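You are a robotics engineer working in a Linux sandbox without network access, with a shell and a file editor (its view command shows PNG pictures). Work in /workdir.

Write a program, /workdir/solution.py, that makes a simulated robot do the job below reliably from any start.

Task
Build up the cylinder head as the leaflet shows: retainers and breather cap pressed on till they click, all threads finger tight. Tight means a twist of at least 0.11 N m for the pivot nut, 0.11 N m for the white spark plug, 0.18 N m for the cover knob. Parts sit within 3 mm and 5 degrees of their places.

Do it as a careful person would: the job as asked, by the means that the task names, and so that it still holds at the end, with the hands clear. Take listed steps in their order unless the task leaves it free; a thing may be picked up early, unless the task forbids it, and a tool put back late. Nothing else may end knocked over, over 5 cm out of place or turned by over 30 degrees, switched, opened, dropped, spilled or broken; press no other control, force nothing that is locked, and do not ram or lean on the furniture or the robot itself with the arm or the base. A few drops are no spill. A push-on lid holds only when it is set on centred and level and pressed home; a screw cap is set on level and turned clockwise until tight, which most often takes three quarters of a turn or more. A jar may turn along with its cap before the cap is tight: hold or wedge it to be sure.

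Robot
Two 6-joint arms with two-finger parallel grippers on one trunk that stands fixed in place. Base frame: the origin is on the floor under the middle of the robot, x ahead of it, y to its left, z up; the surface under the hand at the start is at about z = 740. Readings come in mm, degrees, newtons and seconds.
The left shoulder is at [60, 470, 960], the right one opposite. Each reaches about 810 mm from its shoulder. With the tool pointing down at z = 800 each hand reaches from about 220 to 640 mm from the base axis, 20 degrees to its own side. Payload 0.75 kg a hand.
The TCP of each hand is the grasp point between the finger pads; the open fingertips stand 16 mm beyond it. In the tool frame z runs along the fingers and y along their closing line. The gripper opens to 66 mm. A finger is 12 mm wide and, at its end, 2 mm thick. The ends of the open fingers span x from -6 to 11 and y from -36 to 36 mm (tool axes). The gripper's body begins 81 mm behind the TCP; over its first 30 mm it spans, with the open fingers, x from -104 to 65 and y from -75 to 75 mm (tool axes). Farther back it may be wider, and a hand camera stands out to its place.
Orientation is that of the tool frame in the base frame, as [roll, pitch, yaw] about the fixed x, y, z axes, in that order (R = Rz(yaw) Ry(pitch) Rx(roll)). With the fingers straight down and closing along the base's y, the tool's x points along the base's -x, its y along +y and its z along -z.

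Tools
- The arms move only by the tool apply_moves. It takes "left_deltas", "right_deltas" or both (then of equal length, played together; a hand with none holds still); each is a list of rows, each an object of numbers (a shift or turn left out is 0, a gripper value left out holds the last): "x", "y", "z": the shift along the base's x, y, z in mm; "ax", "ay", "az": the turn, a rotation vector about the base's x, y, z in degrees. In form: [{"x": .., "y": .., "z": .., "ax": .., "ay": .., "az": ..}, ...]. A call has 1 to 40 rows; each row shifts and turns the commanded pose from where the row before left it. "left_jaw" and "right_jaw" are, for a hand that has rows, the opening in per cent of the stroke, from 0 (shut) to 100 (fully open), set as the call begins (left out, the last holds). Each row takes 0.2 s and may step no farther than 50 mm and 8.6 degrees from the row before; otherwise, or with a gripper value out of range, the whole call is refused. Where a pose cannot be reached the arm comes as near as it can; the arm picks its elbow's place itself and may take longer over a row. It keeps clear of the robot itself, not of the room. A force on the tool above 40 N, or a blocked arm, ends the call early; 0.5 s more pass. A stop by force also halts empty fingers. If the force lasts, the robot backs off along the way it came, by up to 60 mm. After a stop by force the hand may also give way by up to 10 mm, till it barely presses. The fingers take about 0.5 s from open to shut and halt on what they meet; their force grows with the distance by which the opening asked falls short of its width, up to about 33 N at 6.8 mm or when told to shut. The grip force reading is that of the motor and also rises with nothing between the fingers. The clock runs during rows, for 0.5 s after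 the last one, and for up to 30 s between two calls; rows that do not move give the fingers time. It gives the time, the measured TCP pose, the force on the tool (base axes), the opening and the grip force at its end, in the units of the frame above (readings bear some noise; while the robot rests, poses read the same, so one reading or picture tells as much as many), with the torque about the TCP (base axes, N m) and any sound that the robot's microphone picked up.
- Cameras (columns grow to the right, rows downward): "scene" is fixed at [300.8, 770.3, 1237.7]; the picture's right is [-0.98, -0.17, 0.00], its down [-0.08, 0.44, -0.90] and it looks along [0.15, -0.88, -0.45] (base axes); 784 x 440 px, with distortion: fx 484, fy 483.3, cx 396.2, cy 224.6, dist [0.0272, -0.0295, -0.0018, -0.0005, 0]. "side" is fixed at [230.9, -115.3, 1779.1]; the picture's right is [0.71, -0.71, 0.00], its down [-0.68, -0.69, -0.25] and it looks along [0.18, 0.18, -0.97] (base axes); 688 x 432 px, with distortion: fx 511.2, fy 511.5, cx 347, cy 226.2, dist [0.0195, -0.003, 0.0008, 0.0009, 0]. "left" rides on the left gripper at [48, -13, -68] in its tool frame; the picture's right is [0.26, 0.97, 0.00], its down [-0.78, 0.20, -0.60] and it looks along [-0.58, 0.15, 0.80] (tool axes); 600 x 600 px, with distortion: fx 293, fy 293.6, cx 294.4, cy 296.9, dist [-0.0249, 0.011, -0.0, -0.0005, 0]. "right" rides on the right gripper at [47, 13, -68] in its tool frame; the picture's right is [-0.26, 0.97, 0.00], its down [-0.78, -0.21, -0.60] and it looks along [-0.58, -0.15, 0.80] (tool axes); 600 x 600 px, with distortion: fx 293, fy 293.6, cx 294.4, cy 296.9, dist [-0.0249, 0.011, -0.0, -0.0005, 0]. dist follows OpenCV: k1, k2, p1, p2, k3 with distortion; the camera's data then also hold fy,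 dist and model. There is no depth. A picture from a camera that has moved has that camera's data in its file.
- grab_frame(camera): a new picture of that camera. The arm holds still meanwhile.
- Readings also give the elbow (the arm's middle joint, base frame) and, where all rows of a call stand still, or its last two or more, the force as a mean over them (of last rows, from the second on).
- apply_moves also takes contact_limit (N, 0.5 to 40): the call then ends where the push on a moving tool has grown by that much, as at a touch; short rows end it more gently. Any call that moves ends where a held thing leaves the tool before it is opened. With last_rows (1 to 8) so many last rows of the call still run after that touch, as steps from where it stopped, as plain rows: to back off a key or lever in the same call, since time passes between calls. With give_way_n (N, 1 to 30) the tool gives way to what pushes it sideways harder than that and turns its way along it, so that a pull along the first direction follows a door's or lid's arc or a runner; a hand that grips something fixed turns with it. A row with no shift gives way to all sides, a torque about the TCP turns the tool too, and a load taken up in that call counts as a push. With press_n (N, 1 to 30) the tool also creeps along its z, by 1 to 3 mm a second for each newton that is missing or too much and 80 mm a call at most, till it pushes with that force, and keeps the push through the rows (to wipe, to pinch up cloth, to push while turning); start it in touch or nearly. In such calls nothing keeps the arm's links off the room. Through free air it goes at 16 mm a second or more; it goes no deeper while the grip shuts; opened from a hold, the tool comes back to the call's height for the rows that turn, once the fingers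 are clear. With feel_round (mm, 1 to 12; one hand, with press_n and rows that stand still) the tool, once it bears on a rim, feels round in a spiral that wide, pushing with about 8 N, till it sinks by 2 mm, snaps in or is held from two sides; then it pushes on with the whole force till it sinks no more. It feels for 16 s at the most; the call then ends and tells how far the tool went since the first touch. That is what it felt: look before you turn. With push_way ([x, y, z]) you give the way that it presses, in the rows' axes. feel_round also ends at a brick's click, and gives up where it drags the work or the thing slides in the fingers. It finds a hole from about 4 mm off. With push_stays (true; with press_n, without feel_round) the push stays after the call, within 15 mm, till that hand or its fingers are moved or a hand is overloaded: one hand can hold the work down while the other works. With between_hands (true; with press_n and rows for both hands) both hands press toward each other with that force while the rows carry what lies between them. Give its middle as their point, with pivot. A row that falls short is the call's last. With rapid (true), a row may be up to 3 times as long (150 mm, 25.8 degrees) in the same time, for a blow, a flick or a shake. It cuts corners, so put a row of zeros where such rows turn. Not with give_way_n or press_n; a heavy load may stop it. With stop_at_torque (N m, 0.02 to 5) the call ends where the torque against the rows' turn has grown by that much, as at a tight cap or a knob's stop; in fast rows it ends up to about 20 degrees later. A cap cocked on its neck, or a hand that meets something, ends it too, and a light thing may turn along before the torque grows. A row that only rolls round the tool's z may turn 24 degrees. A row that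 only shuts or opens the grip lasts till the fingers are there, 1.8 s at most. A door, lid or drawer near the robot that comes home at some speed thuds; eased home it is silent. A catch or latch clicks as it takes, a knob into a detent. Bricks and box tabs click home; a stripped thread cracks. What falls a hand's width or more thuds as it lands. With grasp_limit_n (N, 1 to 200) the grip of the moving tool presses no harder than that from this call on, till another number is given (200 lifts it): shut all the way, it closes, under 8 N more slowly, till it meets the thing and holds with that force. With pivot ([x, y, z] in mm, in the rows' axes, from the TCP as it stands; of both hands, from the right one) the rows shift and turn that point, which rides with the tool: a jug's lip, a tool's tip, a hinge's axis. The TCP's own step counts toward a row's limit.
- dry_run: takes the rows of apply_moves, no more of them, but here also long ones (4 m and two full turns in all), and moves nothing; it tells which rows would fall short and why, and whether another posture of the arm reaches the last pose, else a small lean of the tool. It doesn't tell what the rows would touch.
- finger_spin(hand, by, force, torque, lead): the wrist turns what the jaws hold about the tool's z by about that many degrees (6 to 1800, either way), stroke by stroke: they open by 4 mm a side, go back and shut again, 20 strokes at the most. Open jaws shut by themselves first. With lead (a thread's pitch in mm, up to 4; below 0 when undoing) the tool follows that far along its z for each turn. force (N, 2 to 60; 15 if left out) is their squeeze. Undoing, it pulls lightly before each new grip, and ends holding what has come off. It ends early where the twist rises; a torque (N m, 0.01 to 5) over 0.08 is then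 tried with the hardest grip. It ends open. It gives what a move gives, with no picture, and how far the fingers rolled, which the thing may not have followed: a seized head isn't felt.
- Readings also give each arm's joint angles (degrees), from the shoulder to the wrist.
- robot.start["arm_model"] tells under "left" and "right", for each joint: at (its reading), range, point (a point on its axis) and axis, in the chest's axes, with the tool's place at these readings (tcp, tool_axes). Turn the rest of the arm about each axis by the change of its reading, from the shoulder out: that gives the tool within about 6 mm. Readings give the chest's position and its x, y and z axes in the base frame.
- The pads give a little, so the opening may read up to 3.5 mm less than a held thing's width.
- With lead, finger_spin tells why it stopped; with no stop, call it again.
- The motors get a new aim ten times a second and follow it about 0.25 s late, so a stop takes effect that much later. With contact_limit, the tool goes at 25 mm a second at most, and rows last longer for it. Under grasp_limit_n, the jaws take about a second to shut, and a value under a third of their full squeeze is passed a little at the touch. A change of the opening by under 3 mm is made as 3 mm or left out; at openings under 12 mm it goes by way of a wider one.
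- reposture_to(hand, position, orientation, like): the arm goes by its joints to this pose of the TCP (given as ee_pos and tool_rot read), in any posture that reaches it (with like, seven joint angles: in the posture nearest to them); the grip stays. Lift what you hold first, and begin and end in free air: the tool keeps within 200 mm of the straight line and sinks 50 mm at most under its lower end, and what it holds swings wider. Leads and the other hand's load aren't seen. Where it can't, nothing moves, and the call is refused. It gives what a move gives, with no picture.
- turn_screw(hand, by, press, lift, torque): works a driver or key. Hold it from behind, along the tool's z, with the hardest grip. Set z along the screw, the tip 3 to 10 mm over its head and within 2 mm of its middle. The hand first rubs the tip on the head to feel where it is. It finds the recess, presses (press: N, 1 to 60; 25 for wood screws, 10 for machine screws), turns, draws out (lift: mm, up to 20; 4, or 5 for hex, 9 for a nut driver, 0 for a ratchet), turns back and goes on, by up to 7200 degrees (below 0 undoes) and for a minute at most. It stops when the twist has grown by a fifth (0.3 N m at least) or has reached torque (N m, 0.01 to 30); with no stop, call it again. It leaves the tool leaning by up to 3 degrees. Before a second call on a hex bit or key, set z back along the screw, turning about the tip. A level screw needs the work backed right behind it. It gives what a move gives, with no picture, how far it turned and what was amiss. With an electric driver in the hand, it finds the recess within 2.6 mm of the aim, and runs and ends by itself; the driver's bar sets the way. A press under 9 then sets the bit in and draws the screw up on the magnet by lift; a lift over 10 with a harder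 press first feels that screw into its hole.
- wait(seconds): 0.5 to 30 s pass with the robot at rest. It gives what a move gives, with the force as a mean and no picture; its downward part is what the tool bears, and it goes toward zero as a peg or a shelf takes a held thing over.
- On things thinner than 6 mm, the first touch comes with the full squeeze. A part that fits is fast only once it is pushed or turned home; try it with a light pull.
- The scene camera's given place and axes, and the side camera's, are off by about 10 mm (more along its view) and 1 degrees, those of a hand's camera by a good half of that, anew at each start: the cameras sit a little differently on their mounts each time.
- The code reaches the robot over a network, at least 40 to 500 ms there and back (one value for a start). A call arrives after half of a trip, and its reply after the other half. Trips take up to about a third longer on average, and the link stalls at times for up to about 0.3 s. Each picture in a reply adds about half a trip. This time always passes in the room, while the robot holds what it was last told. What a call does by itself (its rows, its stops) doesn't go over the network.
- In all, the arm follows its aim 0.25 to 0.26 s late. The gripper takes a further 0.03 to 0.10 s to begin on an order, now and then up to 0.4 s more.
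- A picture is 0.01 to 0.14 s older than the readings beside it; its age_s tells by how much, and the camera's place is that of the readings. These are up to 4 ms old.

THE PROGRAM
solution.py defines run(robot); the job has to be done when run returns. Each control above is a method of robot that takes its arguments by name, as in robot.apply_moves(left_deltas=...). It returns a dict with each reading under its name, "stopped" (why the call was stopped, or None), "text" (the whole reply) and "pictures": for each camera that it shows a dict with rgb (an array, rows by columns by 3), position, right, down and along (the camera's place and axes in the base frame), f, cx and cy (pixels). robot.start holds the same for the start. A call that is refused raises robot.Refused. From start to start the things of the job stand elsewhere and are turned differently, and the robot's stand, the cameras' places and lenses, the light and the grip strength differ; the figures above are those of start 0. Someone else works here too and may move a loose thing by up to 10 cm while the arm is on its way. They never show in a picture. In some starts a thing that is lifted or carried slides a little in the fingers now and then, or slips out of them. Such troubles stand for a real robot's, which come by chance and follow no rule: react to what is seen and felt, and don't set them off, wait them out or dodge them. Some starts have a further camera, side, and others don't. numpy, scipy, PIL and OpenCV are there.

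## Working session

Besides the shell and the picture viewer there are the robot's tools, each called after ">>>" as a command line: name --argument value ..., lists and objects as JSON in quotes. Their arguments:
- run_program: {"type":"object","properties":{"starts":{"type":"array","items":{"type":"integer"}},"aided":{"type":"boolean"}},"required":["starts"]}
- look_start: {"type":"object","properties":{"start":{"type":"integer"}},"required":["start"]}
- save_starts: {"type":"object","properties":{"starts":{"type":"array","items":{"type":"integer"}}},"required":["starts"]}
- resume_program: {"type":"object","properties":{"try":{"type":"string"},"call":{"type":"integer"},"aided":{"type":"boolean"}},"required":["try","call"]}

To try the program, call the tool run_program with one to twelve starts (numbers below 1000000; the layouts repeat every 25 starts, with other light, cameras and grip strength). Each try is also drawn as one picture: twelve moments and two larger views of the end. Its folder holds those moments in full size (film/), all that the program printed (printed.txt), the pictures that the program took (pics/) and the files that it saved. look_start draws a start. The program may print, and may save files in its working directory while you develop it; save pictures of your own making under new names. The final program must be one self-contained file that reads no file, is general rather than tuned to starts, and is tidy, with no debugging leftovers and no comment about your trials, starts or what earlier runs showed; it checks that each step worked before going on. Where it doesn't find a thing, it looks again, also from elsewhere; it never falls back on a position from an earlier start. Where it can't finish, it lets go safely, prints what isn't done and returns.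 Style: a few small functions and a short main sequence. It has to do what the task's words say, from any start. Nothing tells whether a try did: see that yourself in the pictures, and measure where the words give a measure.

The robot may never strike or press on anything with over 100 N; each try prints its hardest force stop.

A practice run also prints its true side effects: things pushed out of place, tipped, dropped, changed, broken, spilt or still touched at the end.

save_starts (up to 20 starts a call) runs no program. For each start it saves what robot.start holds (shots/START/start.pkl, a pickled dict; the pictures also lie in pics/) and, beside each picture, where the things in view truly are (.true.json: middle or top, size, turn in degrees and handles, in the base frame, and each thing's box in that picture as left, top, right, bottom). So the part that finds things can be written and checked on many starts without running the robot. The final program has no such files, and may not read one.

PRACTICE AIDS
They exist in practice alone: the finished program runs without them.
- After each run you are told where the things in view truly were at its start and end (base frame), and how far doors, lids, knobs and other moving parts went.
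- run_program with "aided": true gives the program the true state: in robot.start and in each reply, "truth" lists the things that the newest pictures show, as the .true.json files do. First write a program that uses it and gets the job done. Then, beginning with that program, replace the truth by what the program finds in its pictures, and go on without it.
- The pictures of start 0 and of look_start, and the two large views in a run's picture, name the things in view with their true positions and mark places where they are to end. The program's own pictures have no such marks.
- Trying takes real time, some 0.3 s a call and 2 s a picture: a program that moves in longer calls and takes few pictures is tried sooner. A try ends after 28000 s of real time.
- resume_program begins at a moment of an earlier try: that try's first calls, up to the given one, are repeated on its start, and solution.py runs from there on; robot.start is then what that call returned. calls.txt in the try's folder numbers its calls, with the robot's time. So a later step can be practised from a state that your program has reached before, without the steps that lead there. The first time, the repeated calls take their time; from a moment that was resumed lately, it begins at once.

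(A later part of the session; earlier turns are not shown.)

```bash
cd /workdir && cat src/plan.py src/parts.py
```

```text
from arm import *

# ---------------------------------------------------------------- choosing grips

HOVER, STEEPEST = 50, 56
AWKWARD = 50    # cost of a grasp from which it is worth moving the board
ASTRAY = 43     # how far from its place the board may be left
# The tool's pose in the part's frame as the fingers come, and when they have squared the part up.
Grasp = namedtuple("Grasp", "tool hold width gap fee")
Ends = namedtuple("Ends", "poses fees lift lean final turning", defaults=[False])     # where a part may be let go
Plan = namedtuple("Plan", "cost arm start grasp ends", defaults=(np.inf, None, None, None, None))


def leaning(frame, lean, spot=PAD):
    """The tool pointing down a frame's z, with a spot of it at the origin; a positive lean lowers the camera."""
    return frame @ pose(rotation=turn(-lean * Y) @ DOWN) @ pose(-spot)


def spun(frame, count=24):
    """A pose turned step by step clockwise round its z."""
    return np.array([frame @ pose(rotation=turn(-360 * k / count * Z)) for k in range(count)])


def span(kind, tools, margin):
    """How wide the fingers must be, at each of these poses in the part's frame, to keep a margin from it."""
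    skin = kind.shape.skin[:, :3]
    x, y, z = apply_each(inv(tools), np.vstack([skin[::1 + len(skin) // 700], kind.hull])).transpose(2, 0, 1)
    back = (15 - z).clip(0)
    swept = (z < 15 + margin) & (x > -1.3 - 0.36 * back - margin) & (x < 8.4 + 0.19 * back + margin) & (np.abs(y) < 45)
    return 2 * (np.where(swept, np.abs(y) - 0.1 * back, 0).max(1) + margin)


@cache
def grasps(kind, askew=False):
    """The ways to take a part in which both fingers bite, and touch it only where they should; as one Grasp of arrays."""
    leans = np.array([leaning(np.eye(4), lean, PAD + back * Z) for back in (0, 2.2, 4.5) for lean in range(-180, 180, 9)])
    slants = (0, 10, -10, 20, -20, 32, -32, 46, -46, 60, -60)
    skews = list(itertools.product(slants[:5], [0], slants) if kind.turns < 3 else itertools.product(slants, [0], [0]))
    found = []
    for grip in kind.grips:
        holds = grip.frame @ leans
        snug = np.flatnonzero(span(kind, holds, 0) < grip.width + 4)
        pads = np.array([[(x, side * (grip.width / 2 - 3), z) for x in (0, 3.5, 7) for z in (13.8, 11)] for side in (1, -1)])
        for skew in skews if askew else skews[:1]:
            tools = grip.frame @ pose(rotation=turn(skew)) @ leans[snug]
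            bite = np.max([depth_outside(kind.shape.solids, apply_each(tools, pad)).min(1) for pad in pads], 0)
            gaps, fee = span(kind, tools, 1.5).clip(grip.width + 3), grip.fee + 50 * np.tanh(norm(skew) / 45) ** 2 + abs(skew[0]) / 3
            for k, more in itertools.product(np.flatnonzero((bite < 0.3) & (gaps < STROKE - 4)), (9, 4)):
                found.append((tools[k], holds[snug[k]], grip.width, min(gaps[k] + more, STROKE), fee + (0, 3, 9)[snug[k] // 40]))
    return Grasp(*map(np.array, zip(*found)))


def strain(arm, tools, lift=HOVER, lean=STEEPEST):
    """How awkward each pose is for the arm, which must be able to rise from it and may lean that far."""
    costs, tilt = np.full(len(tools), np.inf), angle(tools[:, :3, 2], -Z)
    k = np.flatnonzero((tilt < lean + 0.5) & (norm(tools[:, :3, 3] - HAND * tools[:, :3, 2] - arm.cal.base()[:3, 3], axis=1) < 620))
    if len(k):
        q, high = arm.joints(np.vstack([tools[k], lifted(tools[k], lift)])).reshape(2, -1, 6)
        free = allowed(q, 5) & allowed(high, 3) & (np.abs(q - high).max(1) < 50)
        k, q, elbow = k[free], q[free], np.minimum(q, high + 6)[free, 2]
        overhead = angle(tools[k, :3, :3] @ (PAD - arm.mount[:3, 3]), -Z)
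        costs[k] = (np.maximum(50 - elbow, 0) / 12) ** 2 + (q[:, 3] / 70) ** 2 + (26 / q[:, 4]) ** 4 + (q[:, 5] / 130) ** 4
        costs[k] += (tilt[k] / 22) ** 2 + 3 * np.exp(-(overhead / 15) ** 2) + np.abs(q - arm.q).sum(1) / 150 + 6 * np.sin(q @ arm.whim) ** 2
    return costs


def cramp(relief, tools, gaps):
    """How near the hand comes to things on its way down to each of these poses."""
    points, ways = apply_each(tools, finger_points(gaps)), unit(Z - tools[:, 2, 1:2] * tools[:, :3, 1])[:, None]
    body = np.minimum(relief.room(apply_each(tools, BODY)), relief.room(apply_each(tools, HOUSING.corners) + HOVER * ways))
    touch = relief.room(points)
    finger = np.min([relief.room(points + height * ways) for height in (6, 15, 40)], 0)
    cost = 40 / body.clip(1) ** 1.4 + 8 / finger.clip(0.5) + 20 * (0.4 - touch).clip(0)
    return np.where((body >= 3) & (touch >= -1.5) & (finger >= 0) & (points[..., 2] > floor_height(points)).all(1), cost, np.inf)


def cheapest(arm, relief, tools, gap, fees=0, lift=HOVER, lean=STEEPEST, limit=np.inf):
    """The cost and the number of the best of these poses of the tool, if that is under the limit."""
    costs, best = fees + strain(arm, tools, lift, lean), (limit, None)
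    for batch in np.array_split(np.argsort(costs), range(20, len(costs), 200)):
        batch = batch[costs[batch] + 1.5 < best[0]]
        if not len(batch):
            break
        best = min(best, *zip(costs[batch] + cramp(relief, tools[batch], gap), batch), key=lambda found: found[0])
    return best if best[1] is not None else (np.inf, None)


def giving(arm, relief, ends, hold, width, limit=np.inf):
    """The cost and the number of the best end; a part that gets a first turn there has to go on through the next three."""
    tools = ends.poses @ hold
    onward = sum(np.roll(strain(arm, tools, 0), -k) for k in (1, 2, 3)) / 6 if ends.turning else 0
    return cheapest(arm, relief, tools, width + 5, ends.fees + onward, ends.lift, ends.lean, limit)


def takings(arm, relief, part, grasp):
    """The cost, the part's pose and the grasp's number for each way in which the arm can take it, the cheap ones first."""
    starts, count = part.kind.alike(part.pose), len(grasp.fee)
    tools = (starts[:, None] @ grasp.tool).reshape(-1, 4, 4)
    costs, ready = strain(arm, tools) + np.tile(grasp.fee, len(starts)), []
    order = np.argsort(costs)[:np.isfinite(costs).sum()]
    for n in range(0, len(order), 400):
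        batch, bound = order[n:n + 400], costs[order[n + 400]] + 1.5 if n + 400 < len(order) else np.inf
        ready = sorted([*ready, *zip(costs[batch] + cramp(relief, tools[batch], grasp.gap[batch % count]), batch)])
        yield from ((cost, starts[k // count], k % count) for cost, k in ready if cost < bound)
        ready = [(cost, k) for cost, k in ready if bound <= cost < np.inf]


def goal_ends(part):
    """The poses from which a part settles into its place."""
    kind = part.kind
    poses, fees = spun(part.seat(), 24 if kind.turns > 2 else kind.turns), np.zeros(1)
    if kind is GASKET:      # no finger fits between it and the lip, so its far side is set down and the near one let fall
        slopes = (4.5, 6, 8, 11)
        tips = [pose(0.5 * way + Z) @ about(part.goal[:3, 3] - way * (44 + 10 * abs(way[0] * way[1])), slope * np.cross(way, Z))
                for slope in slopes for way in ring(1, 0, sides=8)]
        poses, fees = np.vstack([tip @ poses for tip in tips]), np.repeat(slopes, 16) * 3 - 13
    return Ends(poses, fees, kind.clear + 15 - kind.loose, kind.lean, True, kind is NUT)


def free_spots(arms, relief, kind):
    """A few bare spots of the board: those that suit both arms, and those that suit each."""
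    spots = np.mgrid[-160:101:10, -335:336:10, 0:1].reshape(3, -1).T * 1.0
    taken = relief.tops[1].reshape(relief.SIZE) > 0.5
    room = cv2.distanceTransform(np.uint8(~taken), cv2.DIST_L2, 5)[tuple(relief.cells(spots).T)] * relief.CELL
    free = (room > kind.breadth / 2 + 20) & (np.abs(spots[:, :2] - BOARD_MIDDLE) < np.divide(BOARD_SIZE, 2) - 15 - kind.size / 6).all(1)
    spots, crowding = spots[free, :2], np.maximum(kind.size / 2 + 35 - room[free], 0)
    reach = [np.abs(norm(spots - arm.cal.base()[:2, 3], axis=1) - 430) + 2 * crowding for arm in arms]
    chosen = []
    for cost, count in zip([np.max(reach, 0), *reach], (4, 6, 8)):
        for spot in spots[np.argsort(cost)]:
            if len(chosen) < count and all(norm(spot - other) > 50 for other in chosen):
                chosen.append(spot)
    return chosen


def aside_ends(arms, scene, part):
    """The poses in which a part may be set aside, each with the cost of bringing it from there to its place."""
    kind, relief, goal = part.kind, scene.relief(part), goal_ends(part)
    rests = [rest for rest in kind.rests if angle(rest[:, 2], Z) < 130 and (rest is kind.rests[0] or angle(part.pose[:3, 2], Z) > 55)]
    stands = [(spot, turn(yaw * Z), rest) for spot in free_spots(arms, relief, kind) for yaw in range(0, 360, 30) for rest in rests]
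    stands = [(spot, yaw, rest) for spot, yaw, rest in stands
              if relief.room(apply_each(lifted(resting(kind, spot[None], (yaw @ rest)[None])[0], 9), kind.hull)) >= 4.5]
    if not stands:
        raise Setback("there is no free spot on the board")
    spots, yaws, rests = map(np.array, zip(*stands))

    def poses(tilt):
        frames = resting(kind, spots, yaws @ turn(tilt) @ rests)[0]
        return (frames[:, None] @ kind.alike(np.eye(4))).reshape(-1, 4, 4)

    settled, onward, plain = poses(0 * X), 100 + angle(rests[:, :, 2], Z), grasps(kind)
    for arm, (_, hold, width, gap, fee) in itertools.product(arms, list(zip(*plain))[::2]):
        cost = fee + giving(arm, relief, goal, hold, width)[0]
        if cost < np.inf:
            tools = settled @ hold
            low = apply_each(tools, np.vstack([finger_points(gap)[:8], HOUSING.corners - 5 * Z]))[..., 2].min(1) < 0.3
            onward = np.minimum(onward, cost + np.where(low, np.inf, strain(arm, tools)).reshape(len(spots), -1).min(1))
    tilts = np.unique([share * kind.topple * axis for share in (-1, -0.5, 0, 0.5, 1) for axis in (X, 1.5 * Y * (kind is ROCKER))], axis=0)
    unsteady = np.where((rests == kind.rests[0]).all((1, 2)), 1 / 4, 5)
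    fees = [np.repeat(onward + unsteady * norm(tilt), len(settled) // len(spots)) for tilt in tilts]
    return Ends(np.vstack([poses(tilt) for tilt in tilts]), np.concatenate(fees) + 14, 45, STEEPEST, False)


def plain_ends(arm, scene):
    """The poses of the held part with the hand upright over a bare spot, as low as it can go."""
    kind = arm.held.kind
    height = np.vstack([finger_points(arm.gap), apply(arm.hold, kind.hull)])[:, 2].max() + 1.5
    tools = [spun(pose((*spot, height))) @ pose(rotation=DOWN) for spot in free_spots([arm], scene.relief(arm.held), kind)]
    return Ends(np.reshape(tools, (-1, 4, 4)) @ arm.hold, 0, 45, STEEPEST, False)


def transfer(arms, scene, part, ends, grasp, best=Plan()):
    """The best plan for taking the part to one of the ends."""
    before, after = scene.relief(), scene.relief(part)
    for arm in arms:
        tried = set()
        for cost, start, k in takings(arm, before, part, grasp):
            if cost + ends.fees.min() + 1.5 >= best.cost or len(tried) > 150:
                break
            if grasp.hold[k].tobytes() not in tried:
                tried.add(grasp.hold[k].tobytes())
                cost += giving(arm, after, ends, grasp.hold[k], grasp.width[k], best.cost - cost)[0]
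                best = Plan(cost, arm, start, Grasp(*[column[k] for column in grasp]), ends) if cost < best.cost else best
    return best


def choose(arms, scene, part):
    """Straight to its place if that goes well, or else by way of a spot on the board."""
    plan = transfer(arms, scene, part, goal_ends(part), grasps(part.kind))
    if plan.cost > 32:
        plan = transfer(arms, scene, part, goal_ends(part), grasps(part.kind, True), plan)
        with suppress(Setback):
            plan = transfer(arms, scene, part, aside_ends(arms, scene, part), grasps(part.kind, True), plan)
    if plan.arm is None:
        scene.refute(part)
        raise Setback("no hand can take the " + part.kind.name)
    return plan


def approach(arms, relief, tools, gap, fees=0):
    """The better arm for these poses of the tool, and its best one."""
    cost, k, arm = min(((*cheapest(arm, relief, tools, gap, fees, lift=40), arm) for arm in arms), key=lambda found: found[0])
    return (arm, tools[k]) if cost < np.inf else (None, None)


def stations(arm, point, distances, leans, aside):
    """Poses of the tool that have a point in view, that far aside of the picture's middle; and where the camera then is from there."""
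    spots = [apply(arm.mount, distance * unit((0, -aside, 1))) * (1, 0, 1) for distance in distances]
    tools = np.vstack([leaning(spun(pose(point)), lean, spot) for spot in spots for lean in leans])
    return tools, apply_each(tools, arm.mount[None, :3, 3])[:, 0] - point


def screened(solids, point, eyes):
    return np.any([behind(solid, point, eyes) for solid in solids], 0)


def vantage(arms, scene, point, distance, side=None):
    """An arm and a pose from which its camera has a good view of a point, past the fingers, and from that side if one is given."""
    tools, sights = stations(arms[0], point, [distance], (0, 12, 24, 36), 0.36)
    fees = 20 * screened(scene.obstacles(), point + 12 * Z, point + sights) + (0 if side is None else (angle(sights, side) / 12) ** 2)
    return approach(arms, scene.relief(), tools, STROKE, fees)


def outlook(arm, rest):
    """A pose from which the idle arm sees the other's load come down to its rest: from another side, and well clear of it."""
    worker, part = arm.mate, arm.mate.held
    entry = lifted(rest, part.kind.ledge - part.kind.loose)
    point, hand = apply(entry, part.kind.middle), worker.bodies()
    tools, sights = stations(arm, point, (185, 230, 285), (12, 27, 42), 0.2)
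    swept = [faces(np.vstack([body + (rest - worker.load)[:3, 3], body + 35 * Z])) for body in hand]
    clear = depth_outside(swept, apply_each(tools, np.vstack([BODY, finger_points(STROKE)]))).min(1) > 25
    clear &= angle(sights * (1, 1, 0), (arm.cal.base()[:3, 3] - point) * (1, 1, 0)) < 80
    screens = [faces(body + (entry - worker.load)[:3, 3]) for body in hand] + arm.scene.obstacles(part)
    probes = apply(entry, part.kind.hull[::len(part.kind.hull) // 15])
    fees = 30 * np.mean([screened(screens, probe, point + sights) for probe in probes], 0) + norm(sights, axis=1) / 15
    fees += 14 * (unit(sights) @ unit((worker.tool @ worker.mount - worker.load)[:3, 3] - part.kind.middle)) ** 2 + 10 * unit(sights)[:, 2] ** 2
    _, k = cheapest(arm, arm.scene.relief(part), tools, STROKE, np.where(clear, fees, np.inf), lift=20, lean=70)
    return None if k is None else tools[k]


def stroke(arms, scene, part):
    """An arm, and poses of its tool in the part's frame that turn it clockwise as far as goes well."""
    (_, height, width), relief, options = part.kind.thread, scene.relief(part), [(np.inf, None, None)]
    for arm, lean in itertools.product(arms, range(0, 37, 6)):
        tools = leaning(spun(pose(height * Z)), lean)
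        placed = pose(part.goal[:3, 3], part.pose[:3, :3]) @ tools
        costs, q = strain(arm, placed, 40) + cramp(relief, placed, 1.16 * width + 7) + lean / 6, arm.joints(placed)
        for first, count in itertools.product(range(24), (4, 8, 12, 16)):
            span = (first + np.arange(count + 1)) % 24
            if np.abs(np.diff(q[span], axis=0)).max() < 40:
                options.append((costs[span].mean() + 40 / count, arm, tools[span]))
    cost, arm, tools = min(options, key=lambda option: option[0])
    if arm is None:
        raise Setback("no hand can turn the " + part.kind.name)
    return arm, tools


def hardship(arms, scene, part, shift=np.zeros(3)):
    """The cost of taking a part when its turn comes, were the board shifted by that much."""
    arms, scene, n = [copy.copy(arm) for arm in arms], copy.copy(scene), scene.parts.index(part)
    scene.parts = [copy.copy(other) for other in scene.parts]
    for earlier in scene.parts[:n]:
        earlier.pose = earlier.goal
    scene.follow(pose(shift))
    for arm in arms:
        arm.cal = copy.copy(arm.cal)
        arm.cal.follow(pose(shift))
    relief, cost = scene.relief(), 4 * AWKWARD
    for askew, arm in itertools.product((False, True), arms):
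        if cost > AWKWARD / 2:
            cost = min(cost, next(takings(arm, relief, scene.parts[n], grasps(part.kind, askew)), [cost])[0])
    return cost


def handle(arm, scene, way):
    """The cost and pose of the hand's best hold on the head for drawing it that way, the width there, and the tight part it holds, if any."""
    rockers, nuts = ([part for part in scene.parts if part.kind is kind] for kind in (ROCKER, NUT))
    spots = [(nut.goal[:3, 3] + (0.5 + 6 * rocker.placed) * Z, 8, None) for rocker, nut in zip(rockers, nuts) if not nut.placed]
    tight = [part for part in scene.parts if part.kind.thread and part.done]
    spots = spots or [((part.goal @ part.kind.grips[0].frame)[:3, 3], part.kind.grips[0].width, part) for part in tight[-1:]]
    skews, relief, options = np.arange(-30, 31, 10), scene.relief(), [(np.inf, None, None, None)]
    for spot, width, part in spots:
        tools = np.array([leaning(pose(spot, turn((bearing(way) + side + skew) * Z)), lean)
                          for skew in skews for side in (90, -90) for lean in range(-45, 46, 9)])
        cost, k = cheapest(arm, relief, tools, width + 14, np.repeat((skews / 10) ** 2, len(tools) // len(skews)), lift=40)
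        options += [(cost, tools[k], width, part)] if k is not None else []
    return min(options, key=lambda option: option[0])


def best_draw(arms, scene, parts):
    """An arm and a shift of the board by which these parts get easier to take, or the board nearer its place; None if none helps.

    An arm is strong enough only toward its shoulder and away from it.
    """
    options = [(0, None, np.zeros(3))]
    for arm, swing in itertools.product(arms, (0, 15, -15)):
        way = turn(swing * Z) @ unit((arm.cal.base()[:3, 3] - 18 * X) * (1, 1, 0))
        fee = 5 + abs(swing) / 5 + handle(arm, scene, way)[0] / 3
        for shift in np.outer((28, 40, 60, 85, 110, -25, -45, -65), way):
            board, stray = plate(BOARD_SIZE, 0, 0, BOARD_MIDDLE) + shift, shift - scene.home[:3, 3]
            if stray[0] < 5 and stray[1] > -32 and norm(stray) < 115 and depth_outside([faces(scene.deck)], board).min() > -15:
                options.append((fee, arm, shift))
    best = np.inf, None, None
    for fee, arm, shift in options:
        stray = norm(shift - scene.home[:3, 3])
        fee += stray / 8 + 50 * (stray > ASTRAY)
        if fee + 8 * len(parts) < best[0] and (cost := fee + sum(hardship(arms, scene, part, shift) for part in parts)) < best[0]:
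            best = cost, arm, shift
    return best[1:]

from kin import *

# ---------------------------------------------------------------- the parts
# A part's frame has its origin in the middle of its underside.

UPRIGHT, FLIPPED, LYING, ON_EDGE = (turn(degrees * X) for degrees in (0, 180, 90, -90))
Grip = namedtuple("Grip", "frame width fee")


@dataclass(eq=False)
class Kind:
    name: str
    pieces: list            # corners and colour of each convex piece
    rims: list
    rests: list             # the ways it may come to lie
    grips: list
    clear: float            # heights over its place: clear of all on the head,
    ledge: float            # caught, being off centre,
    loose: float = 0        # and resting loosely
    lean: float = 54        # of the hand, at the most, when it goes in
    topple: float = 0       # tilt from which it falls back to rest
    turns: int = 24         # how often in a full turn it looks the same
    twins: tuple = ()       # axes of the half turns after which it looks nearly the same
    reversible: bool = False
    coiled: bool = False    # only its outline tells its pose
    weight: float = 0       # height of its centre of mass over its middle
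    click: tuple = None     # height of its top and the fingers' gap, for pressing it on
    thread: tuple = None    # pitch, and height and width of where the fingers turn it

    def __post_init__(self):
        solids, self.tints = [corners for corners, _ in self.pieces], np.array([tint for _, tint in self.pieces])
        low, high = np.vstack(solids).min(0), np.vstack(solids).max(0)
        self.middle, self.size, self.breadth = (low + high) / 2, norm(high - low), min(high - low)
        self.shape = Shape(solids, self.rims, step=1 + (self.size > 120))
        self.shape.rows[:, 12] *= not self.coiled
        self.sketch = Shape(solids, self.rims, step=min(self.size, 2.5 * self.breadth + 15) / 12)
        corners = self.shape.corners[ConvexHull(self.shape.corners).vertices]
        self.hull = np.vstack([self.sketch.skin[:, :3], corners[::1 + (self.turns > 6)]])
        self.long = X if self.turns < 3 else Z

    def alike(self, frame):
        """The poses that can't be told from this one."""
        ends = [frame, frame @ about(self.middle, 180 * X)][:1 + self.reversible]
        return np.array([end @ pose(rotation=turn(360 * k / self.turns * Z)) for end in ends for k in range(self.turns)])

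    def nearest(self, frame, other):
        """Of the poses that can't be told from this one, that which is turned most like the other."""
        frame = min(self.alike(frame), key=lambda like: norm((like - other)[:3, :3]))
        return frame @ pose(rotation=turn(turn_vector(inv(frame) @ other) * Z * (self.turns > 6)))

    def lowest(self, frame):
        return apply(frame, self.hull)[:, 2].min()


def hexagon(across, bottom, top):
    return post(across / 3 ** 0.5, bottom, top, sides=6)


def lathe(*profile):
    return np.vstack([ring(radius, z) for radius, z in profile])


def bore(radius, top):
    return [ring(radius, top), ring(radius, 0)[::-1]]


def band(outer, inner, top):
    """A flat loop as convex pieces."""
    pairs = zip(outer, inner, np.roll(outer, 1, 0), np.roll(inner, 1, 0))
    return [prism(np.array(corners), top) for corners in pairs]


def grips(middle, width, headings=(0,), roll=0, fee=0):
    """The fingers close along the y of a grip's frame."""
    return [Grip(pose(middle, turn(roll * X) @ turn(heading * Z)), width, fee) for heading in headings]


SPRING = Kind("valve spring", [(lathe((8.5, 0), (9.5, 1), (9.5, 20), (8.5, 21)), BLUE)], bore(7.5, 21), [UPRIGHT, LYING],
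              grips((0, 0, 15), 19) + grips((0, 0, 10.5), 21, roll=90, fee=12), clear=35, ledge=32, topple=24, reversible=True, coiled=True)
RETAINER = Kind("spring retainer", [(post(10.2, 0, 6.7), BLACK)], bore(4.1, 6.7), [UPRIGHT, LYING],
                grips((0, 0, 6.3), 20), clear=13, ledge=9.7, loose=1, topple=44, reversible=True, click=(7.5, 12.5))
ROD = Kind("push rod", [(lathe((1, 0), (2.6, 0.8), (3.5, 2.5), (3.5, 91.5), (2.6, 93.2), (1, 94)), STEEL)], [], [LYING],
           grips((0, 0, 85), 6.5), clear=61, ledge=57.5, lean=72, reversible=True)
ROCKER = Kind("rocker arm", [(prism(np.vstack([ring(5.4, 0, (-21.8, 0)), ring(7.7, 0, (23.5, 0))]), 10), STEEL),
                             (prism(np.vstack([ring(8.5, 0), ring(5, 0, (-12, 0), 4), ring(5, 0, (12, 0), 4)]), 10), STEEL),
                             (lathe((5.5, 10), (4.1, 12.2), (1.5, 13.3)) + 24 * X, STEEL)],
              [ring(4.5, 10), ring(5.2, 0)[::-1], ring(5.6, 10, (24, 0)), ring(5.1, 0, (24, 0))[::-1]], [UPRIGHT, LYING, ON_EDGE],
              grips((2, 0, 6.5), 16.4, (0, 180)) + grips((4, 0, 5), 10, (0, 180), roll=90)
              + grips((-19, 0, 6), 11.4, (0, 180), fee=8) + grips((21, 0, 6), 15.2, (0, 180), fee=8), clear=23, ledge=19.8, topple=46, turns=1, twins=(X, Y, Z))
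NUT = Kind("pivot nut", [(hexagon(13.6, 1.2, 12.6), YELLOW), (post(8.3, 0, 1.2), YELLOW)], bore(4.3, 12.6), [UPRIGHT, FLIPPED, LYING],
           grips((0, 0, 8.5), 13.5) + grips((0, 0, 7), 15.7, (30,), fee=8), clear=13, ledge=9.8, loose=8, topple=22, turns=6,
           twins=(X,), thread=(1.25, 9.6, 13.5))
PLUG = Kind("spark plug", [(post(6.7, 1, 17.5), STEEL), (post(9.2, 17.5, 25.4), STEEL), (hexagon(20.9, 25.4, 35.3), STEEL),
                           (lathe((5.9, 35.3), (5.7, 65), (4.3, 68.5)), WHITE), (post(3.1, 68.5, 76.2), STEEL)], [], [turn(95 * X)],
            grips((0, 0, 44), 11.5, (0, 15, 30, 45)) + grips((0, 0, 60), 11, (0, 15, 30, 45), fee=6) + grips((0, 0, 10), 13.2, (0, 15, 30, 45), fee=6),
            clear=20, ledge=16.6, loose=3.6, lean=100, turns=6, weight=-10, thread=(1.25, 31, 21))
GASKET = Kind("gasket", [(piece, CORK) for piece in band(plate((98, 94), 18, 0), plate((80, 76), 9, 0), 4)], [], [UPRIGHT],
              [grip for x, y, heading in ((-40.5, 38.5, 45), (-27, 42.5, 0), (0, 42.5, 0), (27, 42.5, 0), (40.5, 38.5, -45), (44.5, 0, 90))
               for grip in grips((x, y, 3.5), 9, (heading, heading + 180))], clear=58, ledge=5, turns=2)
COVER = Kind("rocker cover", [(prism(plate((87, 82.2), 11.7, 3), 53.5), RED), (prism(plate((98, 94), 17.6, 0), 3), RED),
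                              (prism(plate((65, 35.5), 8.5, 53.5, (6.5, 0)), 65), RED)],
             [ring(3.2, 65), ring(4.6, 65, (28, 0))], [UPRIGHT], grips((0, 0, 60.5), 35, (0, 180)), clear=54, ledge=2.5, turns=1, twins=(Z,))
KNOB = Kind("cover knob", [(post(13.3, 65, 76), BLACK), (post(6, 59.5, 65), STEEL), (post(2.6, 0, 59.5), STEEL)], [], [turn(82 * X)],
            grips((0, 0, 69.5), 26) + grips((0, 0, 48), 5.2, fee=6), clear=60, ledge=57, loose=6, lean=100, weight=12, thread=(1.0, 70, 26))
CAP = Kind("breather cap", [(lathe((8.8, 9.3), (8.8, 21.3), (6.6, 24)), YELLOW), (lathe((3.3, 0), (4.2, 1.5), (4.2, 9.3)), STEEL)], [],
           [LYING], grips((0, 0, 16), 17.5) + grips((0, 0, 12), 24, roll=90, fee=12), clear=12, ledge=9.3, loose=0.8, lean=100, weight=4, click=(24, 0))


@dataclass(eq=False)
class Part:
    kind: Kind
    goal: np.ndarray
    pose: np.ndarray = None     # None while it isn't known
    last_seen: np.ndarray = None
    holder: np.ndarray = None   # its pose in the holder, if it comes in one
    perched: bool = False       # in a holder or on the head, not lying on the ground
    sure: bool = False          # more than one view has told how it lies
    placed: bool = False
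    done: bool = False
    fixture: bool = False
    awkward: bool = False       # it lay out of easy reach

    def solids(self):
        return [] if self.pose is None or self.fixture else moved(self.kind.shape.solids, self.pose)

    def bodies(self):
        return [] if self.pose is None or self.fixture else [apply(self.pose, corners) for corners in self.kind.shape.bodies]

    def middle(self):
        return apply(self.pose, self.kind.middle)

    def seat(self):
        return lifted(self.goal, self.kind.loose)

    def lose(self):
        self.last_seen = self.last_seen if self.pose is None else self.middle()
        self.pose, self.perched, self.sure, self.placed = None, False, False, False


def parts_list():
    """In the leaflet's order."""
    pairs = [(SPRING, -4, 96), (RETAINER, -4, 118.5), (ROD, 42, 38), (ROCKER, 18, 128.5), (NUT, 18, 138.6)]
    singles = [(PLUG, -54.2, 81.4), (GASKET, 18, 98), (COVER, 18, 102), (KNOB, 18, 110), (CAP, 46, 157.7)]
    parts = [Part(kind, pose((x, y, z))) for kind, x, z in pairs for y in SIDES]
    for part, y in zip((part for part in parts if part.kind is ROD), (150, 200)):
        part.pose = part.holder = pose((80.3, y, 0))
        part.perched = True
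    return parts + [Part(kind, pose((x, 0, z))) for kind, x, z in singles]
```

```bash
cd /workdir && cat src/find.py
```

```text
from parts import *

# ---------------------------------------------------------------- finding things

BOARD_COLOUR = np.float32([0.5, 0.72, 0.637])
SHEET = pose((0, 0, -BOARD_THICK), np.c_[-Y, (0.5, 0, 0.866), (-0.866, 0, 0.5)])
SHEET_REDS = np.vstack([ring(9, 0, (-36, 66), 8), ring(8, 0, (83, 147), 8), ring(16, 0, (121, 55), 12)])
SHEET_EDGES = Shape([prism(plate((420, 300), 0, -2, (0, 152)), 0)], [plate((69, 67), 0, 0, (121, 48))], step=4)
STAND = np.vstack([apply(SHEET, SHEET_EDGES.corners), plate((1, 440), 0, -BOARD_THICK, (190, 0))])


def depth_map(picture, solids):
    """For each pixel its ray, and how deep in the picture that meets one of the solids."""
    height, width = picture.rgb.shape[:2]
    grid = np.float32(np.mgrid[1.5:width:4, 1.5:height:4].T)
    matrix = np.vstack([np.c_[np.diag(picture.focal), picture.centre], Z])
    flat = cv2.undistortPoints(grid.reshape(-1, 1, 2), matrix, picture.dist)[:, 0]
    rays = np.c_[flat, np.ones(len(flat))] @ picture.pose[:3, :3].T
    depth = np.min([entry(solid, picture.pose[:3, 3], rays) for solid in solids] + [np.full(len(rays), 3000)], 0)
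    return (cv2.resize(np.float32(a).reshape(*grid.shape[:2], -1), (width, height)) for a in (rays, depth))


def ground(picture, rays):
    """Masks of the pixels that should show bare board and bare table."""
    eye = picture.pose[:3, 3]
    reach = [(eye[2] - z) / np.maximum(-rays[..., 2], 1e-3) for z in (0, -BOARD_THICK)]
    top, low = ((np.abs(eye[:2] + rays[..., :2] * t[..., None] - BOARD_MIDDLE) - np.divide(BOARD_SIZE, 2)).max(2) for t in reach)
    free = cv2.erode(np.uint8(picture.depth > reach[0] - 1), np.ones((3, 3))) > 0
    return free & (top < -1), free & (top > 1) & (low > 1) & (low < 170) & (picture.depth < reach[1] + 5)


def log_colour(picture, board):
    """Colour in logarithms, balanced on the board's green."""
    rgb = cv2.GaussianBlur(np.float32(picture.rgb), (0, 0), 1) + 4
    green = rgb[..., 1] > 1.2 * rgb[..., 0]
    green &= board if (green & board).sum() > 500 else green
    return np.log(rgb * BOARD_COLOUR / (np.median(rgb[green], 0) if green.any() else 150 * BOARD_COLOUR))


def study(picture, solids):
    """Note, for each pixel, how far off the known things are and how much it looks like each of the parts' colours."""
    rays, picture.depth = depth_map(picture, solids + picture.hands)
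    board, table = ground(picture, rays)
    colour = log_colour(picture, board)
    red, blue = colour[..., 0] - colour[..., 1], colour[..., 2] - colour[..., 1]
    odd = colour - board[..., None] * np.log(BOARD_COLOUR)
    off_hue = np.hypot(odd[..., 0] - odd[..., 1], odd[..., 2] - odd[..., 1])
    bare, light = board | table, 0
    for blur, spread in ((75, 1.0), (37, 0.3), (25, 0.15)):
        weight = np.float32(bare * np.exp(-(off_hue / 0.12) ** 2 - ((odd[..., 1] - light) / spread) ** 2))
        total, count = (cv2.blur(cv2.blur(a, (blur, blur)), (blur, blur)) for a in (weight * odd[..., 1], weight))
        light = (total + 0.01 * light) / (count + 0.01)
    shade = colour[..., 1] - light
    glare = board & (unit(rays)[..., 2] < -0.93) & (np.hypot(red, blue) < 0.17) & (shade < 0.25)
    maps = [cv2.dilate((blue - 0.17) / 0.1, np.ones((3, 3))), np.minimum((-blue - 0.3) / 0.12, (0.27 - red) / 0.07),
            np.min([(red - 0.19) / 0.06, (0.45 - red) / 0.06, (-blue - 0.18) / 0.08], 0), (red - 0.42) / 0.2,
            np.where(glare & (shade > -0.75), 0.4, bare * np.minimum((-shade - 0.65) / 0.25, (0.28 - np.abs(red - 0.03)) / 0.08)),
            bare * np.minimum((shade - np.where(board, -0.2, 0.03)) / 0.1, (0.22 - np.hypot(red, blue)) / 0.08)]
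    unusual = np.maximum(off_hue / 0.12, np.abs(odd[..., 1] - light) / 0.17) - 1
    maps.append(bare * np.maximum(np.minimum(unusual, -np.max(maps[YELLOW:BLACK], 0)), -0.6))
    picture.tints = np.clip(maps, -1, 1).astype(np.float16)
    picture.tints[:WHITE, picture.rgb.min(2) > 235] = 0


def hide(picture, solids):
    """Take what these solids cover out of a studied picture."""
    _, depth = depth_map(picture, solids)
    covered = cv2.dilate(np.uint8(depth < picture.depth), np.ones((3, 3))) > 0
    picture.depth = np.minimum(picture.depth, depth)
    picture.tints[:, covered] = np.minimum(picture.tints[:, covered], 0)


def spot(picture, points):
    """Pixels of points in the camera's frame, their rows and columns, and whether nothing known hides them."""
    uv = picture.pixels(points)
    u, v = (np.clip(np.rint(uv[..., k]).astype(int), 0, picture.rgb.shape[1 - k] - 1) for k in (0, 1))
    inside = (np.abs(uv[..., 0] - u) < 1) & (np.abs(uv[..., 1] - v) < 1) & (points[..., 2] > 15)
    return uv, v, u, inside & (points[..., 2] < picture.depth[v, u] + 4)


def find_leaflet(pictures):
    """The pose of the leaflet's foot, from its red drawings; None where they don't show."""
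    frames = np.array([pose((x, y, 0), turn(yaw * Z)) for x in range(140, 271, 10) for y in range(-200, 201, 10) for yaw in range(-18, 19, 3)])
    score = 0
    for picture in pictures:
        _, v, u, seen = spot(picture, apply_each(inv(picture.pose) @ frames @ SHEET, SHEET_REDS))
        score = score + (seen * np.float32(picture.tints[RED, v, u])).mean(1)

    def place(x):
        return frames[score.argmax()] @ nudge((8 * x[0], 8 * x[1], 0, 0, 0, 3 * x[2]))

    x, _, _ = fit([(p, SHEET_EDGES) for p in pictures], lambda x: [inv(p.pose) @ place(x) @ SHEET for p in pictures], np.zeros(3), (14, 8, 4))
    return place(x) if score.max() > 0.4 else None


def resting(kind, places, turns):
    """Poses with the part's middle over each place, set down on what is there, and by how much each would rock."""
    frames = np.tile(np.eye(4), (len(places), 1, 1))
    frames[:, :3, :3] = turns
    frames[:, :3, 3] = np.c_[places, np.zeros(len(places))] - turns @ kind.middle
    points = apply_each(frames, kind.hull)
    gap = points[..., 2] - floor_height(points)
    frames[:, 2, 3] -= gap.min(1)
    gap -= gap.min(1, keepdims=True)
    lever = points[..., :2] - apply_each(frames, kind.middle + [kind.weight * Z])[..., :2]
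    rock = np.max([np.where(lever @ way[:2] > -1, gap, 99).min(1) for way in ring(1, 0, sides=6)], 0)
    return frames, rock


def settled(kind, frame):
    """The pose into which a part falls from this one, on flat ground."""
    up = frame[2, :3]
    ups = [like[:3, :3] @ rest[2] * (1.4 if rest is kind.rests[0] else 1) for like in kind.alike(np.eye(4)) for rest in kind.rests]
    near = max(ups, key=lambda other: other @ up)
    rotation = frame[:3, :3] @ turn(unit(np.cross(near, up)) * angle(near, up))
    return resting(kind, apply(frame, kind.middle)[None, :2], rotation[None])[0][0]


def likeness(picture, kind, frames, blur):
    """For each pose the evidence in a picture, from -1 to 1, and how much of the part would show."""
    views, skin, rows = inv(picture.pose) @ frames, kind.sketch.skin, kind.sketch.rows
    eyes = inv(views)[:, :3, 3]

    def facing(points, normals):
        return eyes @ normals.T - (points * normals).sum(1)

    def mean(values, weights):
        return np.bincount(n, values * weights, len(frames)) / (np.bincount(n, weights, len(frames)) + 1e-9)

    area = facing(skin[:, :3], skin[:, 3:6])
    n, k = np.nonzero(area > 0)
    _, v, u, seen = spot(picture, apply_each(views, skin[:, :3])[n, k])
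    colour, shown = (mean(seen * a, area[n, k]) for a in (picture.tints[kind.tints[skin[k, 6].astype(int)], v, u], 1))
    f1, f2 = (facing(rows[:, :3], rows[:, i:i + 3]) > 0 for i in (6, 9))
    n, k = np.nonzero((f1 != f2) | (f1 & (rows[:, 12] != Shape.SMOOTH)))
    points, ways = np.einsum("nij,nkj->kni", views[n, :3, :3], rows[k, :6].reshape(-1, 2, 3))
    uv, _, _, seen = spot(picture, points + views[n, :3, 3])
    miss = picture.misfit(uv, picture.pixels(points + ways + views[n, :3, 3]) - uv)
    scale = 1.5 + blur * picture.focal[0] / views[n, 2, 3].clip(30)
    return (colour + mean(seen * (1 - 2 * np.minimum(miss / scale, 1)), rows[k, 13])) / 2, shown


def evidence(pictures, kind, frames, blur):
    """Mean likeness over the pictures, in which the nearer count more."""
    total, weight = np.zeros(len(frames)), 0.4
    for picture in pictures:
        near = 150 / np.maximum(norm(frames[:, :3, 3] - picture.pose[:3, 3], axis=1), 120)
        like, shown = likeness(picture, kind, frames, blur)
        total, weight = total + near * like, weight + near * shown
    return total / weight


def sightings(pictures, kind, middle, reach):
    """Places round a middle where, seen from above, the colours lie as the part's would; best first."""
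    grid = np.dstack(np.meshgrid(*[np.arange(m - r, m + r + 1, 2.0) for m, r in zip(middle, reach)], indexing="ij"))
    points = np.dstack([grid, floor_height(grid) + min(kind.breadth / 2.5, 30)])
    total, count = 0, 0.4
    for picture in pictures:
        _, v, u, seen = spot(picture, apply(inv(picture.pose), points))
        total, count = total + seen * np.float32(picture.tints[:, v, u]), count + seen
    votes, skin, half, score = np.float32(total / count), kind.shape.skin, int(kind.size / 4) + 1, -1
    for yaw in range(0, 360, 15):
        cells = np.rint((skin[:, :3] - kind.middle) @ (turn(yaw * Z) @ kind.rests[0])[:2].T / 2).astype(int) + half
        stamps = np.zeros((len(votes), 2 * half + 1, 2 * half + 1), np.float32)
        stamps[kind.tints[skin[:, 6].astype(int)], cells[:, 0], cells[:, 1]] = 1
        score = np.maximum(score, sum(cv2.filter2D(votes[k], -1, stamps[k] / stamps.sum(), borderType=cv2.BORDER_CONSTANT) for k in set(kind.tints)))
    peaks = (score >= cv2.dilate(score, np.ones((9, 9)))) & (score > 0.03)
    found = []
    for place in grid[peaks][np.argsort(-score[peaks])]:
        if all(norm(place - other) > kind.size / 6 + 10 for other in found):
            found.append(place)
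    return found


def best_views(pictures, point, count=3):
    def worth(picture):
        points = apply(inv(picture.pose), point + ring(12, 3, sides=8))
        return spot(picture, points)[3].mean() / norm(points[0])

    return [picture for picture in sorted(pictures, key=worth, reverse=True)[:count] if worth(picture) > 0]


def climb(pictures, kind, places, turns, blurs, keep):
    """Random hill climbing from each of these poses, of which fewer go on at each stage."""
    rng, propped = np.random.default_rng(0), 25 if kind.size > 45 else 7
    for blur, count in zip(blurs, keep):
        tries = max(5, 200 // len(places))
        kin = np.repeat(np.arange(len(places)), tries)
        shake = blur * rng.normal(size=(len(kin), 5)) * rng.choice((0, 0.3, 1), (len(kin), 5))
        shake[::tries] = 0
        places, turns = places[kin] + 0.7 * shake[:, :2], Rotation.from_rotvec(shake[:, 2:] * 3 / kind.size) * turns[kin]
        frames, rock = resting(kind, places, turns.as_matrix())
        usual = np.abs(frames[:, 2, 2] - kind.rests[0][2, 2]) < 0.4
        score = evidence(pictures, kind, frames, blur) - np.minimum(rock / (propped + 10 * blur), 3 / propped) + 0.04 * usual
        best = score.reshape(-1, tries).argmax(1) + np.arange(0, len(kin), tries)
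        best = best[np.argsort(-score[best])[:count]]
        places, turns = places[best], turns[best]
    return score[best[0]], frames[best[0]]


def match(pictures, kind, place):
    """The evidence for the part lying about there, and its likeliest pose."""
    pictures = best_views(pictures, np.r_[place, floor_height(place) + 5])
    leans = (0, 0.35, -0.35) if np.ptp(floor_height(place + ring(kind.size / 2, 0)[:, :2])) else (0,)
    turns = Rotation.from_matrix([turn(yaw * Z) @ turn(np.degrees(lean) * np.cross(Z, rest @ kind.long) + 0) @ rest
                                  for rest in kind.rests for lean in leans for yaw in range(0, 360, 20)])
    places = np.tile(place, (len(turns), 1))
    score, frame = climb(pictures, kind, places, turns, np.geomspace(2 + kind.size / 25, 1, 6), (40, 24, 12, 6, 3, 1))
    return compare(pictures, kind, frame) if score > -0.1 else (score, frame)


def compare(pictures, kind, frame):
    """The likeliest of a pose and those that look much like it: end for end, or rolled over."""
    if kind in (COVER, GASKET):
        changes = [turn(yaw * Z) for yaw in range(0, 360, 90)]
    else:
        rolls = range(0, 360, 90) if kind.turns < 3 else range(0, 360 // kind.turns, 20)
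        changes = [turn(flip * Y) @ turn(roll * kind.long) for flip in (0, 180) for roll in rolls]
    shifts = np.outer(np.array([0, -1, 1]) * min(kind.size / 6, 10), frame[:3, :3] @ kind.long)
    places = np.repeat(apply(frame, kind.middle) + shifts, len(changes), 0)[:, :2]
    turns = Rotation.from_matrix(np.tile(frame[:3, :3] @ changes, (len(shifts), 1, 1)))
    return climb(pictures, kind, places, turns, (2.5, 2, 1.4, 1, 0.6), (12, 6, 3, 2, 1))


def filled(picture):
    """A picture that shows only the springs, as solid blots."""
    colour, blots = log_colour(picture, False), np.zeros_like(picture.rgb)
    blue = cv2.morphologyEx(np.uint8(colour[..., 2] - colour[..., 1] > 0.2), cv2.MORPH_OPEN, np.ones((2, 2)))
    for outline in cv2.findContours(cv2.morphologyEx(blue, cv2.MORPH_CLOSE, np.ones((9, 9))), cv2.RETR_EXTERNAL, cv2.CHAIN_APPROX_SIMPLE)[0]:
        cv2.fillConvexPoly(blots, cv2.convexHull(outline), (200, 200, 200))
    return picture.repainted(blots)


def refit(kind, frame, pictures, spread, axes=None, wide=False):
    """A pose near `frame` fitted to the pictures' edges, and the share of them that were found.

    How large the part seems tells little of how far off it is, so its scale is left free.
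    """
    middle = pose(kind.middle)
    axes = pose(apply(frame, kind.middle)) if axes is None else axes
    views, x = [(filled(picture) if kind.coiled else picture, kind.shape) for picture in pictures], np.zeros(7)

    def at(x):
        return axes @ nudge(x[:6] * spread) @ inv(axes) @ frame

    def place(x):
        scaled = at(x) @ middle @ pose(rotation=np.eye(3) * (1 + x[6] * min(0.05, 1.5 / kind.size))) @ inv(middle)
        return [inv(picture.pose) @ scaled for picture in pictures]

    if wide:
        x = search(views, place, x, np.geomspace(25, 3, 9))
    x, _, share = fit(views, place, x, (8, 5, 3, 2))
    return kind.nearest(at(x), frame), share


def track(kind, frame, pictures, spread, leeway, usual=0.75, axes=None):
    """Like refit; but where less than the usual share is found, the part may have shifted by the leeway. Tells whether it has."""
    near = refit(kind, frame, pictures, spread, axes)
    far = refit(kind, frame, pictures, leeway, axes, wide=True) if near[1] < usual - 0.1 else near
    return (*far, True) if far[1] > max(near[1] + 0.1 / len(pictures), 0.5) else (*near, False)


def polish(kind, frame, pictures):
    """Like refit, for a resting part; one that stands on flat ground is set dead level."""
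    axis = frame[:3, 2]
    up = Z if kind is ROCKER else Z * np.sign(axis[2])
    level = angle(axis, up) < 14 and (kind is GASKET or not np.ptp(floor_height(apply(frame, kind.hull))))
    if level:
        frame = about(apply(frame, kind.middle), unit(np.cross(axis, up)) * angle(axis, up)) @ frame
    for _ in range(2):
        frame = resting(kind, apply(frame, kind.middle)[None, :2], frame[None, :3, :3])[0][0]
        frame, share = refit(kind, frame, pictures, (2, 2, 0.1, 0.05, 0.05, 8) if level else (2, 2, 0.3, 3, 3, 5))
    if kind.turns > 6 and not level:
        frame = frame @ pose(rotation=turn(bearing(frame[2, :2]) * Z))
    return frame, share


def decide(kind, frame, pictures):
    """The best of a pose and its twins, each polished; one that lies as such parts do has a head start."""
    def worth(frame):
        usual = min(abs(frame[2, 2] - rest[2, 2]) for rest in kind.rests) < 0.5
        support = np.concatenate([picture.support(kind.shape, inv(picture.pose) @ frame) for picture in pictures] + [[0]])
        return support.mean() + evidence(pictures, kind, frame[None], 0.6)[0] + 0.11 * usual

    centre = kind.shape.skin[:, :3].mean(0)
    fits = [polish(kind, frame @ about(centre, 180 * axis), pictures) for axis in (0 * X, *kind.twins)]
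    return max(fits, key=lambda found: worth(found[0]))


def overlap(a, b):
    """Whether two (kind, pose) take up the same room."""
    return any((depth_outside(moved(k1.shape.solids, f1), apply(f2, k2.sketch.skin[:, :3])) < 2).mean() > 0.25
               for (k1, f1), (k2, f2) in ((a, b), (b, a)))


def allot(leads, wanted):
    """Of the (evidence, kind, pose) leads those that fit together best, at most as many of each kind as are wanted."""
    if not leads:
        return []
    rows = [[lead[1] is kind for lead in leads] for kind in wanted]
    clashes = [np.isin(np.arange(len(leads)), pair) for pair in itertools.combinations(range(len(leads)), 2)
               if overlap(leads[pair[0]][1:], leads[pair[1]][1:])]
    limits = LinearConstraint(np.array(rows + clashes, float), 0, [*wanted.values()] + [1] * len(clashes))
    worth = [score * kind.size ** 0.25 for score, kind, _ in leads]
    chosen = milp(-np.array(worth), constraints=limits, integrality=1, bounds=(0, 1)).x > 0.5
    return sorted(itertools.compress(leads, chosen), key=lambda lead: -lead[0])


class Scene:
    """What stands where, as far as it is known."""

    GROUPS = [COVER], [GASKET], [SPRING, NUT, CAP], [KNOB, PLUG, ROCKER, RETAINER, ROD]
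    LOOKALIKES = {NUT: CAP, RETAINER: KNOB}

    def __init__(self, deck):
        self.fixtures, self.parts, self.refuted = fixtures(), parts_list(), []
        self.table, self.tub, self.deck, self.stand = TABLE, TUB, deck, STAND * (1, 1.6, 1) + 170 * X
        self.home, self.leaflet_found = np.eye(4), False    # home: where the board stood at first

    @property
    def furniture(self):
        return [faces(corners) for corners in (self.table, self.tub, self.deck)]

    @property
    def leaflet(self):
        return faces(self.stand)

    def follow(self, motion):
        """The board has made this motion; what touches the table has stayed behind."""
        back = inv(motion)
        self.home, self.refuted = back @ self.home, []
        self.table, self.tub, self.deck, self.stand = (apply(back, corners) for corners in (self.table, self.tub, self.deck, self.stand))
        for part in self.parts:
            if part.pose is not None and part.kind.lowest(part.pose) < 3 - BOARD_THICK:
                part.pose, part.sure = settled(part.kind, back @ part.pose), False

    def relief(self, *but):
        bodies = [body for part in self.parts if part not in but for body in part.bodies()]
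        return Relief([*self.fixtures.bodies, self.tub, self.deck, self.stand, *bodies])

    def part_solids(self, *but):
        return [solid for part in self.parts if part not in but for solid in part.solids()]

    def obstacles(self, *but):
        return [*self.fixtures.solids, *self.furniture, self.leaflet, *self.part_solids(*but)]

    def screen(self, picture, part):
        """Note in a picture all that may hide this part."""
        picture.blind = moved(picture.hands + self.obstacles(part), inv(picture.pose))

    def take_in(self, cover):
        """Once the cover is on, the cameras go by it, and what goes into it follows it."""
        self.fixtures, cover.fixture = fixtures(cover.bodies(), [apply(cover.pose, rim) for rim in cover.kind.rims]), True
        for part in self.parts[self.parts.index(cover) + 1:]:
            part.goal = pose((cover.pose @ inv(cover.goal) @ part.goal)[:3, 3])

    def place_leaflet(self, pictures):
        for picture in pictures:
            picture.blind = moved(picture.hands + self.fixtures.solids, inv(picture.pose))
            study(picture, self.fixtures.solids + self.furniture)
        found = find_leaflet(pictures)
        if found is not None:
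            self.stand, self.leaflet_found = apply(found, STAND), True

    def leads(self, kind, pictures, places, least):
        """Evidence, kind and pose for each place at which such a part may lie."""
        for place in places:
            score, frame = match(pictures, kind, place)
            middle = apply(frame, kind.middle)
            if score > 0 and (floor_height(middle) >= 0 or middle[0] > self.table[:, 0].min()):
                frame, share = decide(kind, frame, best_views(pictures, middle))
                doubts = sum(other is kind and norm(middle - where) < 15 for other, where in self.refuted)
                doubts += 2 * (self.leaflet_found and depth_outside([self.leaflet], apply(frame, kind.hull)).min() < -7)
                note("lead", kind, frame, score, share)  # dev
                score = (score + 0.4 * (share - 0.7)) * 0.6 ** doubts
                if score > least:
                    yield score, kind, frame

    def locate(self, parts, pictures, middle=(20, 0), reach=(240, 450), hints=(), least=0.02):
        """Look for these parts in the pictures; one that isn't there is left without a pose."""
        for part in parts:
            part.lose()
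        for picture in pictures:
            study(picture, [*self.fixtures.solids, *self.furniture, self.leaflet])
            hide(picture, self.part_solids())
            self.screen(picture, None)
        for group in self.GROUPS:
            wanted, leads = Counter(part.kind for part in parts if part.kind in group), []
            for kind, count in wanted.items():
                places = sightings(pictures, kind, middle, reach)[:2 if hints else 4 + count]
                leads += self.leads(kind, pictures, [*hints, *places], least)
            for score, kind, frame in allot(leads, wanted):
                part = next(part for part in parts if part.kind is kind and part.pose is None)
                part.pose = frame
                part.score = score  # dev
                for picture in pictures:
                    hide(picture, part.solids())

    def shows(self, part, picture, frame, share):
        """Whether a fit that found this share of the edges is borne out by the picture's colours and clearer edges."""
        study(picture, self.obstacles(part))
        like, shown = likeness(picture, part.kind, frame[None], 1)
        return share + 2 * like[0] / max(shown[0], 0.1) > 0.5

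    def refute(self, part):
        """What was taken for this part may be something else."""
        part.lose()
        self.refuted.append((part.kind, part.last_seen))

    def relocate(self, part, pictures, reach, hints=()):
        """Look for a part round where it was last seen, minding that a lookalike may be what lies there."""
        part.lose()
        rivals = {other: other.pose for other in self.parts
                  if other.kind is self.LOOKALIKES.get(part.kind) and not other.perched and not other.sure}
        self.locate([part, *rivals], pictures, part.last_seen[:2], (reach, reach), hints, least=0.12)
        for other, former in rivals.items():
            other.pose = other.pose if part.pose is None and other.pose is not None else former

    def confirm(self, part, picture):
        """Check in a close picture that the part lies where and how it was believed to."""
        kind, former = part.kind, part.pose
        if part.perched or part.sure:
            sink, rock = (0.3, 1) if part.perched else (0.1, 0.3)
            part.pose, share, _ = track(kind, former, [picture], (1, 1, sink, rock, rock, 3), (5, 5, 12 * sink, 8 * rock, 8 * rock, 15))
            if not self.shows(part, picture, part.pose, share):
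                self.refute(part)
        else:
            self.relocate(part, [picture], 20 + kind.size / 2, [part.middle()[:2]])
            part.sure = part.pose is not None and norm(turn_vector(inv(former) @ kind.nearest(part.pose, former))) < 35
            if not part.sure:
                part.lose()
        return part.pose is not None
```

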